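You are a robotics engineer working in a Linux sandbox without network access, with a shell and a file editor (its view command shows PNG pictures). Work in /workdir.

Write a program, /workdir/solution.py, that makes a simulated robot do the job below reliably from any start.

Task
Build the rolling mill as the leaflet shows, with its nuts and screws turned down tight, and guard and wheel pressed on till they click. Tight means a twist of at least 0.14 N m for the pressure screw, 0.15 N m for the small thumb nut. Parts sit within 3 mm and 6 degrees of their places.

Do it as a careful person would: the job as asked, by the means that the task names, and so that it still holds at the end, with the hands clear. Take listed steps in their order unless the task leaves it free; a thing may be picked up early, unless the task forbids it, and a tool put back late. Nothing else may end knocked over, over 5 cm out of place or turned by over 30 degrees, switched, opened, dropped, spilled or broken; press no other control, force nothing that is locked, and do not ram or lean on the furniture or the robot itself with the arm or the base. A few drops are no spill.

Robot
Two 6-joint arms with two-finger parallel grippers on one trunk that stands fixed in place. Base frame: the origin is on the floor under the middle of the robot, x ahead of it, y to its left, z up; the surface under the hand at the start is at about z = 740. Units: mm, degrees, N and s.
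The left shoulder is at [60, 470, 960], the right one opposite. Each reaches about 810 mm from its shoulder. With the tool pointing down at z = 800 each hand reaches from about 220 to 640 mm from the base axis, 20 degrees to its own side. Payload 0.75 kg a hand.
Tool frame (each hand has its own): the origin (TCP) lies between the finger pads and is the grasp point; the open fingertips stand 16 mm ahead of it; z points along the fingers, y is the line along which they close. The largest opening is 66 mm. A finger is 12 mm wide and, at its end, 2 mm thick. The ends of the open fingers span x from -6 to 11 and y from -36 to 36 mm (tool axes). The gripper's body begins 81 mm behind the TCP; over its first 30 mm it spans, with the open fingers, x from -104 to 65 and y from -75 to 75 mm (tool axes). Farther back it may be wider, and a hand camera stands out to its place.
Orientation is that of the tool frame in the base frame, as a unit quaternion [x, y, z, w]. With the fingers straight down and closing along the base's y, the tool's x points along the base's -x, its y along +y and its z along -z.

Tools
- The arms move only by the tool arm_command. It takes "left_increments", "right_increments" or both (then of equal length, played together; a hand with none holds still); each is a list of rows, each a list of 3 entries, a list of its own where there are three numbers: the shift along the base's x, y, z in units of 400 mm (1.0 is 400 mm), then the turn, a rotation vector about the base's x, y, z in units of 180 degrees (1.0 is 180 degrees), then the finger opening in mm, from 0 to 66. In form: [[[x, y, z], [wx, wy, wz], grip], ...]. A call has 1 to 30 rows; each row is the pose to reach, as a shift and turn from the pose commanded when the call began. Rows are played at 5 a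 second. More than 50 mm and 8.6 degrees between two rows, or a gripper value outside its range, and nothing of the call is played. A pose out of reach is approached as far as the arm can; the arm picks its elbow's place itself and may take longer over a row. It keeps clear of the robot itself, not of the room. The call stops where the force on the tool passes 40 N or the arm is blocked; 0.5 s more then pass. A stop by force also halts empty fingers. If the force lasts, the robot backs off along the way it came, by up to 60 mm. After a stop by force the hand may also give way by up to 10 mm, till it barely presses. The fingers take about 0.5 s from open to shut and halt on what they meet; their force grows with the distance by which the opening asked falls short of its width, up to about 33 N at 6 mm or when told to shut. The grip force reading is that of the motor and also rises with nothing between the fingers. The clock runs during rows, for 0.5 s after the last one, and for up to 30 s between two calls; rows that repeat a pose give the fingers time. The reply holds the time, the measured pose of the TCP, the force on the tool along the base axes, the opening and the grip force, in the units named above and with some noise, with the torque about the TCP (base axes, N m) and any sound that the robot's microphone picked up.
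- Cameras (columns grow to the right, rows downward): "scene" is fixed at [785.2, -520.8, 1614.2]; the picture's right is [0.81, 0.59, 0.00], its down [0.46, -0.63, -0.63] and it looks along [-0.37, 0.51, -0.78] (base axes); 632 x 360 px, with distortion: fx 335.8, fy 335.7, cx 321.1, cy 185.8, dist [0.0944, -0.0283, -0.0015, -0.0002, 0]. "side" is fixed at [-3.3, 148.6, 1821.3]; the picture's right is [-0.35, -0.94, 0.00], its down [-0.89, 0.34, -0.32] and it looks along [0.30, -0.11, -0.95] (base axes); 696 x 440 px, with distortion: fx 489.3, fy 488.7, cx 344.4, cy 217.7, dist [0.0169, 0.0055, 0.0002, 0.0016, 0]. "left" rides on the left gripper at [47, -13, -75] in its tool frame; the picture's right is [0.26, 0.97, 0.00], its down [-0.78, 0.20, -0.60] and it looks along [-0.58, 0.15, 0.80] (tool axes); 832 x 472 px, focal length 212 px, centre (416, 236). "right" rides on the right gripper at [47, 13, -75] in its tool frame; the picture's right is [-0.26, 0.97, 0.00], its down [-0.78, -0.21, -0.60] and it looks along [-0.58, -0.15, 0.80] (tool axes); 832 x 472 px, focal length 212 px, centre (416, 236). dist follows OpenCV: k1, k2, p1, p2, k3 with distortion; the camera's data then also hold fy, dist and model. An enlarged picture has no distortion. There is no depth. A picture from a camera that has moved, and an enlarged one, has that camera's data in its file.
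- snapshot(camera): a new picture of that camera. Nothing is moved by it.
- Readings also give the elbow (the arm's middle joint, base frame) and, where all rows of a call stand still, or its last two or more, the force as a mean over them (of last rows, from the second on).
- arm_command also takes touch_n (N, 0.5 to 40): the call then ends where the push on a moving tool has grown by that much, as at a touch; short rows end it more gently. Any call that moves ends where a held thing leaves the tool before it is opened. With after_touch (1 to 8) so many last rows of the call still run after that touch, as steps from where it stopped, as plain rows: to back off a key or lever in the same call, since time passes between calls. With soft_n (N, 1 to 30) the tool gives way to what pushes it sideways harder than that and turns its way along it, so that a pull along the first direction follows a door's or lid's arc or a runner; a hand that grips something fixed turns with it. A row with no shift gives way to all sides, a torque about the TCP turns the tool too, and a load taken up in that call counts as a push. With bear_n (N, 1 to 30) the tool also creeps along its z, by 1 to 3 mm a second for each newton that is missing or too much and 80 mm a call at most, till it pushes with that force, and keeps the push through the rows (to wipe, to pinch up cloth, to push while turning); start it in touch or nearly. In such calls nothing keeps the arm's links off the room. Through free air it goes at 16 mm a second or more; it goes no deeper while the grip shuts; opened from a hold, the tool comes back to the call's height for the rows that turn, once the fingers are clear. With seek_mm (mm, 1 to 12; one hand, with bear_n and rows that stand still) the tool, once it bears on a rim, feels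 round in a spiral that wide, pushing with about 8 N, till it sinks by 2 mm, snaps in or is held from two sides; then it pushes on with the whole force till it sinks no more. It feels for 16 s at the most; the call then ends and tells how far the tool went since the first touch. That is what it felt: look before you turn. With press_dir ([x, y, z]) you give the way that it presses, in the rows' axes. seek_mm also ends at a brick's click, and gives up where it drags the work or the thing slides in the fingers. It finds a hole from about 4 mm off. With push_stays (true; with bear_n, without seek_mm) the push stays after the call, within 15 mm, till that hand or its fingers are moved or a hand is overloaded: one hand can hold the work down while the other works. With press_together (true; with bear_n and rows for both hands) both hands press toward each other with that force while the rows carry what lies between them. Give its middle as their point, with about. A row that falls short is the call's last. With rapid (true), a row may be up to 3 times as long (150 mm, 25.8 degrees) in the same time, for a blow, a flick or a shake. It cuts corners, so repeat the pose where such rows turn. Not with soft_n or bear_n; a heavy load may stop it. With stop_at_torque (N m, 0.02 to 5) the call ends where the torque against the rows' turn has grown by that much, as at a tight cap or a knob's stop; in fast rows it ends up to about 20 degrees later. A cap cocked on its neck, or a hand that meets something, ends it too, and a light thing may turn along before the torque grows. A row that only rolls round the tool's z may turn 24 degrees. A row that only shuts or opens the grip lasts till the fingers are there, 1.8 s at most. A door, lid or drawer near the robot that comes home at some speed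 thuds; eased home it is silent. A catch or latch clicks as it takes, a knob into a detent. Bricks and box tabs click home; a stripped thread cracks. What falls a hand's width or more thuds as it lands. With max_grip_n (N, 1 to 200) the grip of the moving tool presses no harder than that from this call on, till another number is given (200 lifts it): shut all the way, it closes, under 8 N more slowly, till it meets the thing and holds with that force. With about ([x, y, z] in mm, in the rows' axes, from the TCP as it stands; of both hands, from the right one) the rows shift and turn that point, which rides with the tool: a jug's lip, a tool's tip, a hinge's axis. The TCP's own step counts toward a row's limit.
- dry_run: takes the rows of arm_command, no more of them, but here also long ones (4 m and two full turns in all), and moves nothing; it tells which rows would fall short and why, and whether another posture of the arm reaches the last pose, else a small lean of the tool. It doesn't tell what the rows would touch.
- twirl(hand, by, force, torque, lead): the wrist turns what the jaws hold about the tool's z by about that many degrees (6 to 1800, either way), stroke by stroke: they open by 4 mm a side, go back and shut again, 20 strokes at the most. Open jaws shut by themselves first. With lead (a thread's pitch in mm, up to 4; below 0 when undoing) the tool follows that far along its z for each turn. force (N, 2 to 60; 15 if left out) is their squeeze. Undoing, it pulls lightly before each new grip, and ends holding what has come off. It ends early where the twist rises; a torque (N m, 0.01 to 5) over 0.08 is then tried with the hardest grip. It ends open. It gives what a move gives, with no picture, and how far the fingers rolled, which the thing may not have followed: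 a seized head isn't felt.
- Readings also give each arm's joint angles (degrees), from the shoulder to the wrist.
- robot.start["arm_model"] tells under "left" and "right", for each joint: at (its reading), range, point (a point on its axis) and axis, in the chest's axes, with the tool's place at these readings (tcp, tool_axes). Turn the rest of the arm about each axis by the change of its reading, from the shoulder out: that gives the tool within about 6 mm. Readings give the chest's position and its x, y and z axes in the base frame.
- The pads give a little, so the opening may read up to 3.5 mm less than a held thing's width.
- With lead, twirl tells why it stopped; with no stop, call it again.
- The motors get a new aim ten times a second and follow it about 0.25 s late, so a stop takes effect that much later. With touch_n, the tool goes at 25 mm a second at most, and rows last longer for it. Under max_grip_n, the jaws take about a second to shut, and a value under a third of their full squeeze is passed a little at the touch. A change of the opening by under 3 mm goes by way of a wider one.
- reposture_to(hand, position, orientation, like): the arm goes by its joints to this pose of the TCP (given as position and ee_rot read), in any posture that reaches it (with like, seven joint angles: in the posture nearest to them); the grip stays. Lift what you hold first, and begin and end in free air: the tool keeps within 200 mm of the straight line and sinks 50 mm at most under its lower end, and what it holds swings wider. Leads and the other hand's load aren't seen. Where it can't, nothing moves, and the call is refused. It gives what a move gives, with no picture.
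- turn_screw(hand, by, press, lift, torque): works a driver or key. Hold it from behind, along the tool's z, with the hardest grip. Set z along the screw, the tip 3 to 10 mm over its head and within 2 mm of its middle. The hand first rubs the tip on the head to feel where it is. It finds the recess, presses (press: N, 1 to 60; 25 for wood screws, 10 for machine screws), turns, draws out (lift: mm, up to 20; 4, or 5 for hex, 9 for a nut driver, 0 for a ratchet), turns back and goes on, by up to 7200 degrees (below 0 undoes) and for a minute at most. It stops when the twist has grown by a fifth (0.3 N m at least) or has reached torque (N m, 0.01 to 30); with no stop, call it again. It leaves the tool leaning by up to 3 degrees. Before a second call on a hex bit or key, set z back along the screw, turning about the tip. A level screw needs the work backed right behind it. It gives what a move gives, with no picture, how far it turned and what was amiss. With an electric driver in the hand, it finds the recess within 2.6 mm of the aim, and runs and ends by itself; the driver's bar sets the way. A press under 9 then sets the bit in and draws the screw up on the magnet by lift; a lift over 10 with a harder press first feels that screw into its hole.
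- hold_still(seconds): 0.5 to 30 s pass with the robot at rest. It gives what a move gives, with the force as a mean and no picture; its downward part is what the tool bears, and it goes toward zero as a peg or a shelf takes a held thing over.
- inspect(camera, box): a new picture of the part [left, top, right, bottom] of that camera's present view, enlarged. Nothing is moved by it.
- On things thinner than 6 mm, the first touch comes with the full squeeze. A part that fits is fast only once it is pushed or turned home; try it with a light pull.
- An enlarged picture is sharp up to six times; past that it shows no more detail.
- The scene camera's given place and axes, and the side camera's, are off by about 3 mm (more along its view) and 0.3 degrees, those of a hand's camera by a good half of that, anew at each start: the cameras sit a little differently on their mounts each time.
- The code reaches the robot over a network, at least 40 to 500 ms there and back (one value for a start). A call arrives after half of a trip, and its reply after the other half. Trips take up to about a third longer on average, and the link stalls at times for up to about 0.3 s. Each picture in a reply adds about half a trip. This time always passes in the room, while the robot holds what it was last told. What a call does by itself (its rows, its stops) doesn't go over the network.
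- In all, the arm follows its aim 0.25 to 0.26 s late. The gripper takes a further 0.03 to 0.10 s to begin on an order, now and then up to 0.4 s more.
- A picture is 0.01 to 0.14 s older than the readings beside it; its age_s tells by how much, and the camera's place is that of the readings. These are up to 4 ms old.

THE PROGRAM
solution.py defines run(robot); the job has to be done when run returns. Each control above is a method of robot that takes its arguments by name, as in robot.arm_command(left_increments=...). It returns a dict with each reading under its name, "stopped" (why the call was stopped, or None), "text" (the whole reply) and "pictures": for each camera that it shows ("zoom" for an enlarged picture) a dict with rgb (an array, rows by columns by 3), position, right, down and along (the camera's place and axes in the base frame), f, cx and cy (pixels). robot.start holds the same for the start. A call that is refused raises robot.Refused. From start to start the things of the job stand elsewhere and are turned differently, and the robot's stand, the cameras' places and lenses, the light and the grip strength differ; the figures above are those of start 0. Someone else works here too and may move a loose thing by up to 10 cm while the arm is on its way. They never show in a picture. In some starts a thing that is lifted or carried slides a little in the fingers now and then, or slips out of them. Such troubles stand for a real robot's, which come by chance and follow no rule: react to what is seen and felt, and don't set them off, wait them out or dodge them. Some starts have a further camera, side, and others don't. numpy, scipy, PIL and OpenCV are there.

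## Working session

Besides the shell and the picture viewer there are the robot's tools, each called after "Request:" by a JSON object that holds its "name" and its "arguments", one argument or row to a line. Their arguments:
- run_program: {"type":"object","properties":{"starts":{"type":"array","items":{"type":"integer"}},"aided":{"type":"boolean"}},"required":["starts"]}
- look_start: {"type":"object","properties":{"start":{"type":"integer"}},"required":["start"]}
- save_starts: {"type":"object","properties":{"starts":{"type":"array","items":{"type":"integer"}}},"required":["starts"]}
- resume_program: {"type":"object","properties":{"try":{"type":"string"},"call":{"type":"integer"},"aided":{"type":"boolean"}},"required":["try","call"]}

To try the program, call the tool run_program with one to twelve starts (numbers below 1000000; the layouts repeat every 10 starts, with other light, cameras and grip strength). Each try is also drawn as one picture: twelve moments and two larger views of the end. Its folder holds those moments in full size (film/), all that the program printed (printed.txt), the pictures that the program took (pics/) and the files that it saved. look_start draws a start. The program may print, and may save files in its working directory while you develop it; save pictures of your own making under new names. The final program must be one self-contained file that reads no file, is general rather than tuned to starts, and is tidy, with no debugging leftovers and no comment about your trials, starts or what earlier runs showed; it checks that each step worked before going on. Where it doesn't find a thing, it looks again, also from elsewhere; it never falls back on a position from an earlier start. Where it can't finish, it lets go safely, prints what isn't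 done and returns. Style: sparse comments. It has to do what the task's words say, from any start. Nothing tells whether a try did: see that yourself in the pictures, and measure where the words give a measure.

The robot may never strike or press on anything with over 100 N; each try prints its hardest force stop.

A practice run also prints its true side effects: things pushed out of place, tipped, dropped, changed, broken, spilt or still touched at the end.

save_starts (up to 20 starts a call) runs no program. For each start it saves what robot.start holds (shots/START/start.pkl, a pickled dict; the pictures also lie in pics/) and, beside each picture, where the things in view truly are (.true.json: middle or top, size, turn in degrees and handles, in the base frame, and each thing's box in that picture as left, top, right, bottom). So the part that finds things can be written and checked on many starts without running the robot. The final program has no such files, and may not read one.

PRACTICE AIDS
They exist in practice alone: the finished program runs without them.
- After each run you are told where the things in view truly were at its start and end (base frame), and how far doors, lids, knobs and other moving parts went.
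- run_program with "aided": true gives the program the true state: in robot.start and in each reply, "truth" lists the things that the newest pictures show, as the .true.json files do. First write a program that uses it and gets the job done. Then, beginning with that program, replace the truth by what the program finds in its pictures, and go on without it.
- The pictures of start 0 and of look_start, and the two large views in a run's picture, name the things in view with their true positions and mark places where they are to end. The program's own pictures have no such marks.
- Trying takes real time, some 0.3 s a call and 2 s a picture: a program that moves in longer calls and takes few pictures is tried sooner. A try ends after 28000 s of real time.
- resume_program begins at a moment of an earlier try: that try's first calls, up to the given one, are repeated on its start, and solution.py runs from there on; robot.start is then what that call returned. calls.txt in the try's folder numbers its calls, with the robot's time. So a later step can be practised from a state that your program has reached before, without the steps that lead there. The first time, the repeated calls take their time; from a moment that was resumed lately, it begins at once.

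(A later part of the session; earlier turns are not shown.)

```bash
cd /workdir && cat src/90_run.py mains/m7.py src/dev.py; cat src/50_plan.py; cat tools/mock.py
```

```text
def run(robot):
    fitter, left = Fitter(robot), list(SEATS)
    try:
        fitter.persist(fitter.get_bearings)
        with contextlib.suppress(Trouble):
            fitter.persist(fitter.bring_frame_near)
        while left:
            fitter.persist(fitter.fit, left[0])
            left[:1] = fitter.popped()
        print('The rolling mill is built.')
    except Trouble as trouble:
        print(f'Stopped: {trouble}. Not done:', ', '.join(seat.kind.name for seat in left))
    with contextlib.suppress(Trouble):
        fitter.leave()


def run(robot):
    f=Fitter(Counting(robot)); sc=f.scene
    def go():
        f.persist(f.get_bearings); log('missing',[k.name for k in sc.missing()],[(p.kind.name[:5],p.middle.round().tolist(),round(float(p.quality),2),round(float(min(p.lead,999)))) for p in sc.parts])
        save_state(f,'surveyed')
        try: f.persist(f.bring_frame_near)
        except Trouble as t: log('FAILED haul',t)
        save_state(f,'hauled'); fails=0; left=list(SEATS)
        while left:
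            seat=left[0]; i=SEATS.index(seat)
            try: f.persist(f.fit,seat); log('DONE',i,seat.kind.name,max(a.reply['clock'] for a in sc.arms))
            except Trouble as t:
                log('FAILED',i,seat.kind.name,t); print('FAILED',i,t); fails+=1; save_state(f,f'failed{i}')
                if fails>1 or i<6 or i==19: break
                f.recover(None); sc.sounds.clear()
            left[:1]=f.popped()
        f.leave(); print('END',len(f.fitted),fails)
    guarded(go)
import pickle, time
np.set_printoptions(linewidth=200, suppress=True, precision=2)
_LOG, TRACE, _F = [], [], []
def log(*a):
    if not _LOG: _LOG.append(open('log.txt', 'w'))
    print(*[f'{x:.2f}' if isinstance(x, (float, np.floating)) else re.sub(r'\s+', ' ', str(x)) for x in a], file=_LOG[0], flush=True)
def trace(arm, what, n):
    TRACE.append((arm.name, arm.reply['clock'], n, arm.q.copy(), arm.aim.copy(), arm.want.copy(), arm.slack.copy(), arm.force, arm.gap))
    if 'out of reach' in arm.reply['text']: log('SHORT', arm.name, arm.reply['clock'], arm.reply['text'].split('out of reach')[1][:200])
    if arm.reply['stopped']: log('STOP', arm.name, arm.reply['clock'], arm.reply['stopped'], arm.force)
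def keep(name, thing):
    pickle.dump(thing, open(name + '.pkl', 'wb'))

_SHOWN = [0]
def show(view, things, others=()):
    im = ((view.rgb[:, :, ::-1] / 255.) ** .75 * 255).astype('u1').copy()
    for (sh, T), colour in zip(things, ((0, 255, 0), (255, 0, 255), (0, 255, 255)) * 9):
        for x, y in view.edges(sh, T, [o for o in others if o[1] is not T])[1]: cv2.circle(im, (int(x * 16), int(y * 16)), 13, colour, -1, cv2.LINE_AA, 4)
    _SHOWN[0] += 1; cv2.imwrite(f'o{_SHOWN[0]:03d}.jpg', im, [1, 88]); log(f'    [o{_SHOWN[0]:03d}]')

def save_state(f, name):
    sc = f.scene
    keep(name, dict(arms=[{k: v for k, v in a.__dict__.items() if k not in ('robot', 'reply', 'sounds')} for a in sc.arms], frames=sc.frames, sightings=sc.sightings,
                    parts=[(KINDS.index(p.kind), p.pose, p.quality, p.seat, p.spread) for p in sc.parts], leads=[p.lead for p in sc.parts], boards=[(BOARDS.index(s), T) for s, T in sc.boards],
                    ncalls=getattr(f.robot, 'ncalls', 0), backdrop=sc.backdrop, inland=sc.inland, busy=sc.busy and sc.arms.index(sc.busy), decoys=sc.decoys,
                    fitted=[(SEATS.index(s), sc.parts.index(p)) for s, p in f.fitted.items() if p in sc.parts]))
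    log('SAVED', name, 'clock', max(a.reply['clock'] for a in sc.arms), 'call', getattr(f.robot, 'ncalls', None))
def load_state(robot, path):
    import types
    s = pickle.load(open(path, 'rb')); real = robot.start; robot.ncalls = s.get('ncalls', 0)
    f = Fitter(types.SimpleNamespace(start=pickle.load(open('/workdir/shots/0/start.pkl', 'rb')))); sc = f.scene; f.robot = sc.robot = robot
    for a, d in zip(sc.arms, s['arms']):
        d.pop('clicked', 0); a.__dict__.update(d); a.robot = robot; a.adrift = True
        if real and 'clock' in real: a.reply = real
    sc.frames, sc.sightings, sc.backdrop, sc.inland = s['frames'], s['sightings'], s['backdrop'], s['inland']
    sc.boards = [(BOARDS[k], T) for k, T in s['boards']]; sc.busy = None if s['busy'] is None else sc.arms[s['busy']]
    sc.decoys = s.get('decoys', [])
    for k, T, q, seat, spread in s['parts']:
        p = Part(KINDS[k], T, q, types.SimpleNamespace(pose=shift(400, 0, 1050))); p.seat, p.spread = seat, spread; p.quality = 2 if seat is not None else q; sc.parts.append(p)
    for p, lead in zip(sc.parts, s.get('leads', [])): p.lead = lead
    f.fitted = {SEATS[i]: sc.parts[j] for i, j in s.get('fitted', [])}
    return f
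class Counting:
    """counts the calls, so that a saved state names the call to resume from"""
    def __init__(self, robot): self._r, self.ncalls, self.start, self.Refused = robot, 0, robot.start, robot.Refused
    def __getattr__(self, name):
        def call(**k):
            self.ncalls += 1
            return getattr(self._r, name)(**k)
        return call
def guarded(fn):
    import traceback
    try: fn()
    except Exception:
        log('EXC', ' | '.join(l.strip() for l in traceback.format_exc().splitlines()[-7:] if '^^' not in l and '~~' not in l)); print(traceback.format_exc()[-200:])
    keep('trace', TRACE)
    for f in _F: save_state(f, 'end')


# ---------------------------------------------------------------- planning

class Seat:
    """A part's place on the frame. It goes in along way: over travel, the last entry of it guided.

    It may be let go early by so much; a thread stops it that far short.
    """

    def __init__(self, kind, pose, travel, entry, early=0, thread=0, way=-Z):
        self.kind, self.pose, self.way = kind, pose, way
        self.travel, self.entry, self.early, self.thread = travel, entry, early, thread

    def short(self, distance):
        return shift(-self.way * distance) @ self.pose


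CHEEKS = 45.5, -45.5
STEPS = [[Seat(HALF, shift(x, 0, 44), 70, 70, early=18) for x in CHEEKS],
         [Seat(LONG, shift(0, 0, 60), 71, 14)],
         [Seat(DOUBLE, shift(x, 0, 60), 54, 54, early=12) for x in CHEEKS],
         [Seat(SHORT, shift(0, 0, 93.2), 38, 14)],
         [Seat(HALF, shift(x, 0, 109.2) @ UPENDED, 21, 21, early=12) for x in CHEEKS],
         [Seat(FEED, shift(0, 58 * side, 16), 20, 20) for side in SIGNS],
         [Seat(GUARD, shift(-70.6, 0, 16), 96, 10)],
         [Seat(YOKE, shift(x, 0, 114), 27, 27, early=8) for x in CHEEKS],
         [Seat(NUT, shift(x, 34 * side, 128), 13, 13, thread=6.5) for x in CHEEKS for side in SIGNS],
         [Seat(SCREW, shift(x, 0, 109.2), 22.3, 22.3, thread=8) for x in CHEEKS],
         [Seat(WHEEL, shift(83, 0, 59.3), 15, 15, way=-X)]]
SEATS = sum(STEPS, [])



def pushes(point, rolls, slants):
    """Tool poses, in a part's axes, that have the leading edges of the fingertips at a point of it."""
    return np.concatenate([shift(point) @ turn(X, rolls) @ turn(Y, slant) @ DOWN @ turn(Z, spin) @ shift(-edge, 0, -16)
                           for slant in slants for spin, edge in ((0, 10), (180, -2.5))])


PUSHES = {WHEEL: pushes((7.5, 0, 0), np.arange(-60, 61, 15), (45, 55, 65)),
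          GUARD: pushes((-5, 0, 101), (-24, -12, 0, 12, 24), (-12, -22, -32, -42))}
PUSH_GAP = 16.5

# Where a nut or screw stands between the pads while it is turned, in the tool's axes.
AXLE = np.array([3.0, 0, 11])
TRANSFER = 7.0
# How much wider than the part the jaws open, the margin that they then keep sideways and below, and the cost.
LEEWAYS = (12, 4, 2, 0.0), (8, 2, 1.3, 1.5), (5, 1, 0.9, 4.0), (4, 0, -2.5, 12.0)


def wind_grips(kind):
    """Tool poses in the axes of a nut or screw for turning it."""
    return shift(kind.pinches[0][2][0]) @ DOWN @ turn(Z, SPINS) @ shift(-AXLE)


def crowding(terrain, tools, width, leeways):
    """The cost of what stands round each tool pose, and how far the jaws may open there."""
    cost, opening, left = np.full(len(tools), np.inf), np.zeros(len(tools)), np.arange(len(tools))
    left = left[terrain.room(tools, BODY_POINTS, 4 * leeways[-1][1] + 1) > leeways[-1][2] + 3]
    tight = 2.0 * (terrain.room(tools[left], BODY_POINTS, 12) < 10)
    for spare, margin, below, price in leeways[::-1]:
        gap = min(width + spare, OPEN)
        fits = terrain.room(tools[left], finger_skin(gap), margin) > below
        left, tight = left[fits], tight[fits]
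        cost[left], opening[left] = price + tight, gap
    return cost, opening


class Holds:
    """For each grasp of a part at some pose: what it costs an arm, and the best of its twin tool poses.

    With a load, its own grasp is the only one, and may use up the reserves that planning keeps.
    Askew, the hand comes turned by that much, and the part follows as the jaws shut.
    """

    def __init__(self, arm, kind, pose, terrain, back=40 * Z, early=0, every=1, near=None, load=None, askew=0):
        grasps, widths = (column[::every] for column in kind.grasps[:2])
        if load:
            grasps, widths = inv(load.hold)[None], np.array([load.width])
        tools = pose @ kind.twins[:, None] @ grasps
        cost = np.where(tools[..., 2, 2] < (0.1 if load else -0.1), np.maximum(tools[..., 2, 2] + 0.6, 0) * 6, np.inf)
        if askew:
            tools = placed(turn(Z, askew) @ tools, apply(tools, PAD)) @ shift(-PAD)
            cost += np.where(abs(tools[..., 2, 1]) < 0.25, 3 + abs(askew) / 5, np.inf)
            widths = np.minimum(widths + 20, OPEN - 5)
        if near is not None:
            cost[~alike(tools, near)] = np.inf
        for offset in (0 * back, back):
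            able = cost < np.inf
            cost[able] += arm.strain(shift(offset) @ tools[able], 0 if load else 4, kind.heavy) / 2
        if len(cost) > 8 and not load:
            cost[cost > np.sort(cost, 0)[7]] = np.inf
        if askew:
            able = np.nonzero(cost < np.inf)
            fingers = (inv(pose) @ tools[able] @ shift(np.outer(side * (widths[able[1]] + 5) / 2, Y)) for side in SIGNS)
            near, far = (kind.shape.distance(apply(T, FINGER_POINTS[:150] * (1, side, 1))).min(1)
                         for side, T in zip(SIGNS, fingers))
            tools[able] = tools[able] @ shift(np.outer((far - near) / 2, Y))
            cost[able] += np.where(near + far > 4, 0, np.inf)
        room, opening, short = np.full(cost.shape, np.inf), np.zeros(cost.shape), np.zeros(cost.shape)
        for width, distance in itertools.product(np.unique(widths), np.linspace(0, early, early // 3 + 1)):
            able = np.nonzero((cost < np.inf) & (widths == width) & (room > distance / 4))
            price, gap = crowding(terrain, shift(unit(back) * distance) @ tools[able], width, LEEWAYS[:3 + bool(load)])
            better = price + distance / 4 < room[able]
            at = tuple(index[better] for index in able)
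            room[at], opening[at], short[at] = price[better] + distance / 4, gap[better], distance
        best = np.argmin(cost + room, 0), np.arange(len(grasps))
        self.twin, self.askew = kind.twins[best[0]], askew
        self.cost, self.tool, self.opening, self.early = (cost + room)[best], tools[best], opening[best], short[best]


def pickings(arm, kind, pose, terrain, **options):
    """The holds to pick a part up with: square on, unless those are poor."""
    holds = [Holds(arm, kind, pose, terrain, **options)]
    if holds[0].cost.min() > 7 and norm(pose[:3, 3] - arm.shoulder) < 860:
        holds += [Holds(arm, kind, pose, terrain, askew=askew, **options) for askew in (12, -12, 21, -21, 30, -30, 40, -40)]
    return min(holds, key=lambda holds: holds.cost.min())


class Planner:
    def __init__(self, scene):
        self.scene = scene

    def at_seat(self, arm, seat, terrain, frame=None, every=1, load=None):
        frame = self.scene.frame if frame is None else frame
        back = -frame[:3, :3] @ seat.way * (seat.travel - seat.thread + 20)
        holds = Holds(arm, seat.kind, frame @ seat.short(seat.thread), terrain, back, seat.early, every, load=load)
        if not load:
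            holds.cost += 4 * seat.kind.grasps[3][::every] + 5 * bool(seat.thread) * (1 + holds.tool[:, 2, 2])
        return holds

    def free_spots(self, radius, terrain, keep_clear, depth):
        """Places on level ground with room for that radius, spread over what the arms reach."""
        points = CELLS[::3, ::3].reshape(-1, 2)
        floors = self.scene.floor(points[:, None] + circle((0, 0, 0), Z, radius + 4, 8)[:, :2])
        room = np.array([terrain.height(points, radius + margin) < floors[:, 0] + height
                         for margin, height in ((4, 1), (10, 1), (25, 20), (45, 50), (75, 90))])
        able = (room[0] & (np.ptp(floors, axis=1) == 0) & (abs(points[:, 1]) < 500)
                & (sample(self.scene.inland, points) > radius + 20))
        if keep_clear is not None:
            able &= KDTree(keep_clear[:, :2]).query(points)[0] > radius + 25
            able &= Delaunay(keep_clear[keep_clear[:, 2] < TABLE + 1, :2]).find_simplex(points) < 0
        reach = np.transpose([norm(points - arm.shoulder[:2], axis=1) for arm in self.scene.arms])
        base = np.where(able, abs(reach - 450).min(1) / 100 - 2 * room.sum(0) + (floors[:, 0] > TABLE), np.inf)
        spots = []
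        for wish in ((520, 520), (470, 630), (630, 470), (545, 620), (620, 545), (440, 1100), (1100, 440)) * depth:
            cost = base + (np.maximum(reach - wish, 0) ** 2).sum(1) / 900
            if cost.min() < np.inf:
                spots.append(np.r_[points[cost.argmin()], floors[cost.argmin(), 0]])
                base[norm(points - spots[-1][:2], axis=1) < 28] = np.inf
        return spots

    def stops(self, kind, terrain, keep_clear=None, depth=1, rests=None):
        """Poses in which a part can be set down on its way."""
        shape, stops = kind.shape, []
        for rest, yaws in rests or kind.rests[:kind.steady]:
            corners = apply(resting(shape, rest, (0, 0), 0), shape.corners)
            foot = corners[corners[:, 2] < (40 if keep_clear is None else np.inf), :2]
            stops += [resting(shape, turn(Z, yaw) @ rest, spot, spot[2])
                      for spot in self.free_spots(int(norm(foot, axis=1).max()), terrain, keep_clear, depth)
                      for yaw in range(0, yaws, 30)]
        return [T for T in stops if terrain.room(T, shape.points[::5], 4) > -1]

    def route(self, part, seat, keep_clear=None, frame=None):
        """The cost of taking a part to its seat, the arm for the first leg, and where that leg ends.

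        With some points to keep clear, the first leg ends on the table and away from them.
        """
        kind, arms, terrain = part.kind, self.scene.arms, self.scene.terrain([part])
        pose, poor = self.scene.bedded(part), kind.grasps[2]
        site = (terrain, None) if frame is None else (Terrain(self.scene.backdrop, []), frame)
        routes = [(np.inf, None, None)]
        if keep_clear is None:
            routes += [(np.min(pickings(arm, kind, pose, terrain).cost + poor + self.at_seat(arm, seat, *site).cost),
                        arm, seat) for arm in arms]
        every = len(poor) // 350 * 2 + 1
        for depth, enough in ((1, TRANSFER + 4), (4, 4 * TRANSFER + 4)):
            if min(routes, key=first)[0] < enough:
                break
            start = np.array([pickings(arm, kind, pose, terrain, every=every).cost + poor[::every] for arm in arms])
            end = np.array([self.at_seat(arm, seat, *site, every).cost + poor[::every] for arm in arms])
            stops = self.stops(kind, terrain, keep_clear, depth) if start.min() < np.inf else []
            if stops:
                halts = np.array([[Holds(arm, kind, T, terrain, every=every).cost for arm in arms] for T in stops])
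                to_go = (halts + end).min((1, 2)) + TRANSFER
                onward = (halts + to_go[:, None, None]).min(0) + poor[::every]
                to_go = np.minimum(to_go, (halts + onward).min((1, 2)) + TRANSFER)
                totals = (halts + start).min(2) + np.minimum(to_go, np.inf if keep_clear is None else 50)[:, None]
                stop, arm = np.unravel_index(totals.argmin(), totals.shape)
                routes.append((totals.min(), arms[arm], stops[stop]))
        return min(routes, key=first)
"""smoke test of the handling code on an ideal arm, with the vision stubbed out"""
from off import *
import S
class Ideal:
    Refused=type('Refused',(Exception,),{})
    def __init__(s,sc): s.sc=sc; s.T={a.name:a.fk(a.q) for a in sc.arms}; s.gap={a.name:66. for a in sc.arms}; s.clock=0; s.width=20; s.snap=False
    def reply(s):
        r=dict(clock=s.clock,stopped=None,text='heard: snap' if s.snap else '')
        for a in s.sc.arms:
            n=a.name; T=a.fk(a.ik(s.T[n])+sag(a.ik(s.T[n])))
            r.update({n+'_position':T[:3,3],n+'_ee_rot':Rotation.from_matrix(T[:3,:3]).as_quat(),n+'_finger_gap':s.gap[n],n+'_ft_force':[0,0,0],n+'_torque':[0,0,.4],n+'_joint angles':[0]*7})
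        return r
    def arm_command(s,**k):
        for n in s.T:
            if n+'_increments' in k:
                rows=k[n+'_increments']; assert 0<len(rows)<=30; d,w,g=rows[-1]; s.T[n]=nudged(s.T[n],np.r_[np.array(w)*180,np.array(d)*400]); s.gap[n]=max(g,s.width); s.clock+=len(rows)/5+.5
        return s.reply()
    def reposture_to(s,hand,position,orientation,like):
        T=shift(position); T[:3,:3]=Rotation.from_quat(orientation).as_matrix(); s.T[hand]=T; return s.reply()
if __name__=='__main__':
    f=state_of('/workdir/runs/'+sys.argv[1]+'.pkl'); sc=f.scene; rb=Ideal(sc); f.robot=sc.robot=rb
    for a in sc.arms: a.robot=rb; a.reply=rb.reply()
    S.stiction=lambda q:np.full(6,1e-3)
    S.log=lambda *a:(print(*[np.round(x,1) if isinstance(x,(float,np.ndarray)) else x for x in a]) if re.match(sys.argv[3] if len(sys.argv)>3 else 'TROUBLE|route',a[0].strip()) else None)
    Scene.sight_frame=lambda s,*a,**k:s.frame; Scene.examine=lambda *a,**k:True; Scene.review=lambda *a:None; Scene.make_sure=lambda *a:True
    Load.measure=lambda s:True; Arm.holds=lambda s,w:True; Fitter.gauge=lambda s,seat,m:(s.scene.frame,6)
    for i in eval(sys.argv[2]):
        seat=SEATS[i]; rb.snap=seat.kind is GUARD
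        if seat.thread: f.persist(lambda:f.insert(f.fetch(seat),seat))
        else: f.persist(f.insert,f.fetch(seat),seat)
        print('done',i,round(rb.clock))
    f.leave()
```

```bash
cd /workdir && cat src/30_arm.py
```

```text
# ---------------------------------------------------------------- arms

UPPER, FORE, HAND = np.hypot(60, 300), 300.0, 200.0
CRANK = np.degrees(np.arctan2(60, 300))
LOWEST = np.array([-100, -60, 18, -160, 8, -173])
HIGHEST = np.array([110, 69.5, 160, 160, 125, 173])
OPEN, SPIN = 66, 165
# The robot's own platform lies behind this x and under this z; these points of a hand must keep out of it,
# and within SIDEWAYS of the middle.
PLATFORM, SIDEWAYS = (205, 843), 670
HULL = np.concatenate([grid((-7, 11), 36, (16, 16), 99), grid(37, 57, (-50, -50), 120),
                       grid((-102, 38), 13, (-97, -97), 70), grid(20, 63, (-80, -80), 130),
                       grid(28, 28, (-200, -140), 99)])


def stiction(q):
    """How far a soft joint's command must lie ahead of it before it moves."""
    return np.array([0.13, 0.85 + 0.47 * np.sin(np.radians(q[1] + CRANK)), 0.44, 0.12, 0.23, 0.17])


def sag(q):
    return np.array([0, 0.9 + 0.9 * np.sin(np.radians(q[1] + CRANK)), 0.35, 0, 0, 0])


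def lead(q, slack):
    return slack * stiction(q) - sag(q)


def send(moves, rest=0, **options):
    """Plays the commands of one arm or of both together; False if they are cut short."""
    robot, count = next(iter(moves)).robot, max(map(len, moves.values())) + rest
    for chunk in np.array_split(np.arange(count), -(-count // 21)):
        rows = {arm.name + '_increments': arm.rows(np.take(aims, chunk, 0, mode='clip')) for arm, aims in moves.items()}
        try:
            reply = robot.arm_command(**rows, **options)
        except robot.Refused:
            for arm in moves:
                arm.halted()
            raise
        for arm in moves:
            arm.read(reply)
            trace(arm, 'play', len(chunk))  # DEV
            arm.adrift |= 'out of reach' in reply['text']
            if reply['stopped']:
                arm.halted()
        if reply['stopped'] or 'out of reach' in reply['text']:
            return False
    return True


class Arm:
    """Joint vectors are as read; poses are true ones, with the joints' offsets taken in."""

    def __init__(self, robot, name, sounds):
        self.robot, self.name, self.sounds = robot, name, sounds
        self.sign = 1 if name == 'right' else -1
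        self.shoulder = np.array([60, -470 * self.sign, 960.0])
        self.errors, self.adrift = np.zeros(12), False
        self.read(robot.start)
        self.given_mount = inv(self.fk(self.q)) @ camera_pose(robot.start['pictures'][name])
        self.grip, self.table_hue = OPEN, None
        self.bound_for, self.mishaps = self.pose, []
        self.slack, self.trim = np.zeros(6), np.zeros(6)
        self.want, self.aim = self.q, self.q - (0, 0.45, 0.18, 0, 0.07, 0)

    def fk(self, q):
        q = np.moveaxis(np.asarray(q), -1, 0)
        s = self.sign
        return (shift(self.shoulder) @ turn(Z, s * q[0]) @ turn(Y, q[1]) @ shift(60, 0, 300)
                @ turn(Y, q[2]) @ shift(0, 0, FORE) @ turn(Z, s * q[3]) @ turn(Y, q[4])
                @ turn(Z, s * q[5]) @ shift(0, 0, HAND))

    def wrist(self, T):
        return T[..., :3, 3] - HAND * T[..., :3, 2] - self.shoulder

    def ik(self, T):
        x, y, z = np.moveaxis(self.wrist(T), -1, 0)
        d = np.sqrt(x * x + y * y + z * z)
        bearing, lean = np.degrees([np.arctan2(y, x), np.arctan2(np.hypot(x, y), z)])
        upper, fore = (lean + s * np.degrees(np.arccos(np.clip((a * a + d * d - b * b) / (2 * a * d), -1, 1)))
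                       for s, a, b in ((-1, UPPER, FORE), (1, FORE, UPPER)))
        M = turn(Y, -fore) @ turn(Z, -bearing) @ T
        roll, bend, spin = np.degrees([np.arctan2(M[..., 1, 2], M[..., 0, 2]),
                                       np.arccos(np.clip(M[..., 2, 2], -1, 1)),
                                       np.arctan2(M[..., 2, 1], -M[..., 2, 0])])
        s = self.sign
        return np.stack([s * bearing, upper - CRANK, fore - upper + CRANK, s * roll, bend, s * spin], -1)

    def joints(self, T, like=0):
        """Of angles that are whole turns apart, those nearest to like."""
        return (self.ik(T) - self.errors[:6] - like + 180) % 360 - 180 + like

    def strain(self, T, reserve=4, heavy=False):
        """What a pose costs: rising toward a stretched arm, infinite without that reserve in each joint.

        Far out, the shoulder cannot lift a heavy load. Poses like those of recent mishaps cost more.
        """
        stretch = np.maximum(norm(self.wrist(T), axis=-1) - 555, 0)
        overload = heavy * np.maximum(norm(self.wrist(T)[..., :2], axis=-1) - 490, 0)
        near = stretch < 44 - 1.5 * reserve
        cost, T = np.full(near.shape, np.inf), T[near]
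        q, (x, y, z) = self.joints(T), T[:, :3, 3].T
        awkward = (np.maximum(35 - q[:, 4], 0) / 15) ** 2 + (q[:, 3] / 90) ** 2 + (q[:, 5] / 150) ** 4
        able = ((q > LOWEST + reserve) & (q < HIGHEST - reserve)).all(1)
        tight = able & ((x < 420) & (z < 920) | (abs(y) > 420))
        hull = apply(self.fk(q[tight]), HULL)
        inward = SIDEWAYS - abs(hull[..., 1]).max(1, initial=0)
        clear = (hull[..., ::2] - PLATFORM).max(2).min(1, initial=np.inf)
        able[tight] = (clear > 5 + 1.5 * reserve) & (inward > 0)
        awkward[tight] += (np.maximum(70 - inward, 0) / 30) ** 2 + (np.maximum(30 - clear, 0) / 12) ** 2
        for mishap in self.mishaps:
            awkward += (1 + 2 * alike(T, mishap)) * (norm((T - mishap)[:, :2, 3], axis=1) < 50)
        cost[near] = np.where(able, awkward, np.inf)
        return cost + (stretch / 22) ** 2 + (overload / 15) ** 2

    def true_poses(self, q, errors=None):
        """The tool's pose and the camera's."""
        errors = self.errors if errors is None else errors
        tool = self.fk(q + errors[:6])
        return tool, tool @ nudged(self.given_mount, errors[6:])

    @property
    def pose(self):
        return self.fk(self.q + self.errors[:6])

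    @property
    def camera(self):
        return self.true_poses(self.q)[1]

    @property
    def goal(self):
        return self.fk(self.want + self.errors[:6])

    def read(self, reply):
        T = shift(reply[self.name + '_position'])
        T[:3, :3] = Rotation.from_quat(reply[self.name + '_ee_rot']).as_matrix()
        self.q, self.gap = self.ik(T), reply[self.name + '_finger_gap']
        self.force, self.torque = np.array([reply[self.name + '_ft_force'], reply[self.name + '_torque']])
        self.reply = self.hear(reply)

    def hear(self, reply):
        """A catch snaps or clicks as it takes, and pops as it lets go."""
        self.sounds += re.findall(r'\b(snap|click|pop)', ' '.join(re.findall('heard:.*', reply['text'])))
        [log('SOUND', reply.get('clock'), line[:200]) for line in re.findall('heard:.*', reply['text'])]  # DEV
        return reply

    @property
    def clicked(self):
        return self.sounds[-1:] in (['snap'], ['click'])

    def holds(self, width):
        return -5 < self.gap - width < 2.5

    def aims(self, path, degrees=8.2):
        """The commands for some joint vectors: each joint is led by its stiction the way that it moves."""
        aims = [self.aim]
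        for q in path:
            self.slack = np.clip(self.slack + (q - self.want) / 0.12, -1, 1)
            self.want = np.array(q)
            aim = np.clip(self.want + self.trim + lead(q, self.slack), LOWEST, HIGHEST)
            step = step_between(self.fk(aims[-1]), self.fk(aim))
            count = int(max(norm(step[:3]) / degrees, norm(step[3:]) / 47)) + 1
            aims += list(np.linspace(aims[-1], aim, count + 1)[1:])
        return aims[1:]

    def rows(self, aims):
        steps = step_between(self.fk(self.aim), self.fk(aims))
        self.aim = aims[-1]
        return [[(s[3:] / 400).tolist(), (s[:3] / 180).tolist(), float(self.grip)] for s in steps]

    def halted(self):
        """After a stop, the robot's command is the pose that it reads."""
        self.aim, self.want, self.trim, self.adrift = self.q, self.q, np.zeros(6), True
        self.slack = np.clip(sag(self.q) / stiction(self.q), -1, 1)

    def play(self, path, rest=0, **options):
        return send({self: self.aims(path)}, rest, **options)

    def settle(self):
        """In free air: after a move was cut short, or with the arm well off its goal, its command is set anew."""
        miss = step_between(self.goal, self.pose)
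        if self.adrift or norm(miss[:3]) > 3 or norm(miss[3:]) > 12 or abs(self.q - self.want).max() > 1.2:
            self.adrift = False
            self.aim = np.clip(self.want + lead(self.want, self.slack), LOWEST, HIGHEST)
            T = self.fk(self.aim)
            try:
                self.read(self.robot.reposture_to(
                    hand=self.name, position=T[:3, 3].tolist(), like=list(self.reply[self.name + '_joint angles']),
                    orientation=Rotation.from_matrix(T[:3, :3]).as_quat().tolist()))
            except self.robot.Refused as refusal:
                raise Trouble(f'the {self.name} arm cannot go there: {refusal}') from None
            log('  settle', miss, step_between(self.goal, self.pose), self.reply['clock'])  # DEV

    def slopes(self, pivot):
        """How the pose, about a point of the tool, changes with each joint."""
        return step_between(self.pose, self.fk(self.q + self.errors[:6] + np.eye(6) * 0.1), pivot).T * 10

    def straight(self, q, T, pace=20.0):
        """Joint vectors that go on from q, in a straight line, to T."""
        start = self.fk(q + self.errors[:6])
        step = step_between(start, T)
        return self.joints(blend(start, T, int(max(norm(step[:3]) / 6, norm(step[3:]) / pace)) + 1), q)

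    def line(self, T, pace=20.0, rest=0, **options):
        return self.play(self.straight(self.want, T, pace), rest, **options)

    def sweep(self, start, end):
        """Joint vectors from one to another, setting off and arriving softly."""
        path = np.linspace(start, end, 41)
        steps = step_between(self.fk(path[:-1]), self.fk(path[1:]))
        rows = np.maximum(norm(steps[:, :3], axis=1) / 7.2, norm(steps[:, 3:], axis=1) / 38)
        rows = np.r_[0, np.cumsum(rows)]
        speeds = np.minimum(0.35 + 0.35 * np.arange(int(rows[-1]) + 3), 1)
        at = np.cumsum(np.minimum(speeds, speeds[::-1]))
        return np.transpose([np.interp(at / at[-1] * rows[-1], rows, q) for q in path.T])

    def raised(self, T, z):
        """T lifted to z, and drawn toward the shoulder as far as the reach demands."""
        T = shift(0, 0, max(z - T[2, 3], 0)) @ T
        wrist = self.wrist(T)
        room = np.sqrt(max(max(585, min(norm(wrist), 590)) ** 2 - wrist[2] ** 2, 0))
        return shift(*unit(wrist[:2]) * min(room - norm(wrist[:2]), 0), 0) @ T

    def steer(self, way, pivot):
        """Trims, in free air, for what the soft joints fall short by; sideways with the light wrist."""
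        slopes, across = self.slopes(pivot)[3:], np.eye(3) - np.outer(way, way)
        short = self.want - self.q
        self.slack[:3] = np.where(abs(short) > 0.5, np.sign(short), self.slack)[:3]
        change = short * (0.35, 0.35, 0.35, 0, 0, 0.7)
        sideways = across @ slopes[:, 3:5]
        wanted = sideways.T @ slopes @ (short - change) + short[3:5]
        change[3:5] = 0.7 * np.linalg.solve(sideways.T @ sideways + np.eye(2), wanted)
        self.trim = self.trim + change

    def creep(self, T, way, pivot=PAD, stride=5.0, within=1.2):
        """Goes to T in short strides, steering before each; False where it is held up."""
        poses = blend(self.goal, T, int(norm(step_between(self.goal, T)[3:]) / stride) + 1)
        for k, pose in enumerate(poses, 1):
            for _ in range(5):
                self.steer(way, pivot)
                if not self.play([self.joints(pose, self.want)], rest=1):
                    return False
                miss = step_between(self.pose, self.goal, pivot)[3:]
                log('    creep', step_between(self.goal, self.pose, pivot), self.force)  # DEV
                if miss @ way < 4 if k < len(poses) else miss @ way < 2.5 and norm(np.cross(miss, way)) < within:
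                    break
            if miss @ way > 4:
                return False
        return True

    def home_in(self, pivot):
        """In free air: brings a tool that has drifted back onto its goal."""
        for attempt in range(4):
            miss = step_between(self.pose, self.goal, pivot)[3:]
            if norm(miss[:2]) < 2 and abs(miss[2]) < 2:
                break
            log('    home', miss)  # DEV
            short = (self.want - self.q)[:3]
            self.slack[:3] = np.sign(short) * (abs(short) > 0.12)
            if attempt:
                self.steer(Z, pivot)
            self.play([self.want], rest=1)

    def aside(self, offsets, pivot):
        """The bends of the wrist that shift a point of the tool by those offsets, as far as they can."""
        bends = np.zeros((len(offsets), 6))
        slopes = self.slopes(pivot)[3:, 3:5]
        bends[:, 3:5] = offsets @ slopes @ np.linalg.inv(slopes.T @ slopes + 0.3 * np.eye(2))
        return bends

    def wiggle(self, way, pivot):
        """Centres a point of the tool on its line, circles it across way, wider and wider, and comes back."""
        miss = step_between(self.pose, self.goal, pivot)[3:]
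        self.trim = self.trim + self.aside([0.7 * (miss - way * (miss @ way))], pivot)[0]
        across = unit(np.cross(way, self.goal[:3, 1] + self.goal[:3, 0] / 2))
        offsets = apply(turn(way, np.arange(15) * 60), across) * np.r_[np.linspace(1, 3, 14), 0][:, None]
        self.play(self.want + self.aside(offsets, pivot), rest=1)

    def press(self, way, reach):
        """Bears on, harder step by step, till something clicks or the jaws are forced apart."""
        gap = self.gap
        for _ in range(0, reach, 2):
            if self.clicked or self.gap > gap + 1 or not self.line(shift(2 * way) @ self.goal, 2.1, rest=1):
                break
            log('    press', step_between(self.goal, self.pose), self.force, self.gap)  # DEV
        return self.clicked

    def relax(self, push=(0, 0, 0)):
        """Takes the strain off the joints where they stand, but for a slight push."""
        self.want, self.slack, self.trim = self.q, np.zeros(6), np.zeros(6)
        self.play([self.joints(shift(push) @ self.pose, self.q)], rest=1)

    def roll(self, spin, T, pivot, pace=24.0, **options):
        """Turns the last joint to that angle, clockwise from behind, with the pivot kept where T has it."""
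        path = np.tile(self.joints(T), (int(abs(self.sign * spin - self.want[5]) / pace) + 1, 1))
        path[:, 5] = np.linspace(self.want[5], self.sign * spin, len(path) + 1)[1:]
        path += self.aside(apply(T, pivot) - apply(self.fk(path + self.errors[:6]), pivot), (0, 0, pivot[2]))
        self.want, self.slack = np.r_[path[0, :3], self.want[3:]], self.slack * (0, 0, 0, 1, 1, 1)
        return send({self: self.aims(path, 25.2)}, rapid=True, **options)

    def jaws(self, opening):
        self.grip = float(np.clip(opening, 0, OPEN))
        send({self: [self.aim]})

    def snapshot(self):
        return View(self.hear(self.robot.snapshot(camera=self.name))['pictures'][self.name], self)

    def zoom(self, pixels):
        """An enlarged picture of what the given pixels of the whole view span."""
        low, high = np.clip(pixels.min(0), 0, (832, 472)), np.clip(pixels.max(0), 0, (832, 472))
        size = np.array([832, 472]) * np.clip(((high - low) / (832, 472)).max(), 1 / 6, 0.9)
        corner = np.clip((low + high - size) / 2, 0, (832, 472) - size)
        box = [int(v) for v in (*corner, *(corner + size))]
        return View(self.hear(self.robot.inspect(camera=self.name, box=box))['pictures']['zoom'], self)

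    def pixels(self, points):
        local = apply(inv(self.camera), points)
        return np.array([416, 236]) + 212 * local[:, :2] / np.maximum(local[:, 2:], 5)

    def sees(self, points):
        tool, camera = self.true_poses(self.q)
        hidden = finger_shape(round(self.gap)).hides(apply(inv(tool), points), apply(inv(tool), camera[:3, 3]))
        return ~hidden & (abs(self.pixels(points) - (416, 236)) < (410, 230)).all(1)

    def close_up(self, shape, T, margin=4.0):
        corners = apply(T, shape.corners)
        pixels = self.pixels(corners)
        slack = margin * 212 / norm(corners.mean(0) - self.camera[:3, 3]) + 2
        return self.zoom(np.r_[pixels - slack, pixels + slack])

    def viewpoints(self, point, distance):
        """Tool poses that have the point in the open part of the camera's view."""
        attitudes = (turn(Z, np.arange(0, 360, 20))[:, None, None] @ turn(Y, [1, 12, 24, 36, 48])[:, None]
                     @ DOWN @ turn(Z, np.arange(0, 360, 30))).reshape(-1, 4, 4)
        return shift(point) @ attitudes @ shift(-self.given_mount[:3, 3] - distance * unit((-0.08, 0, 1)))
```

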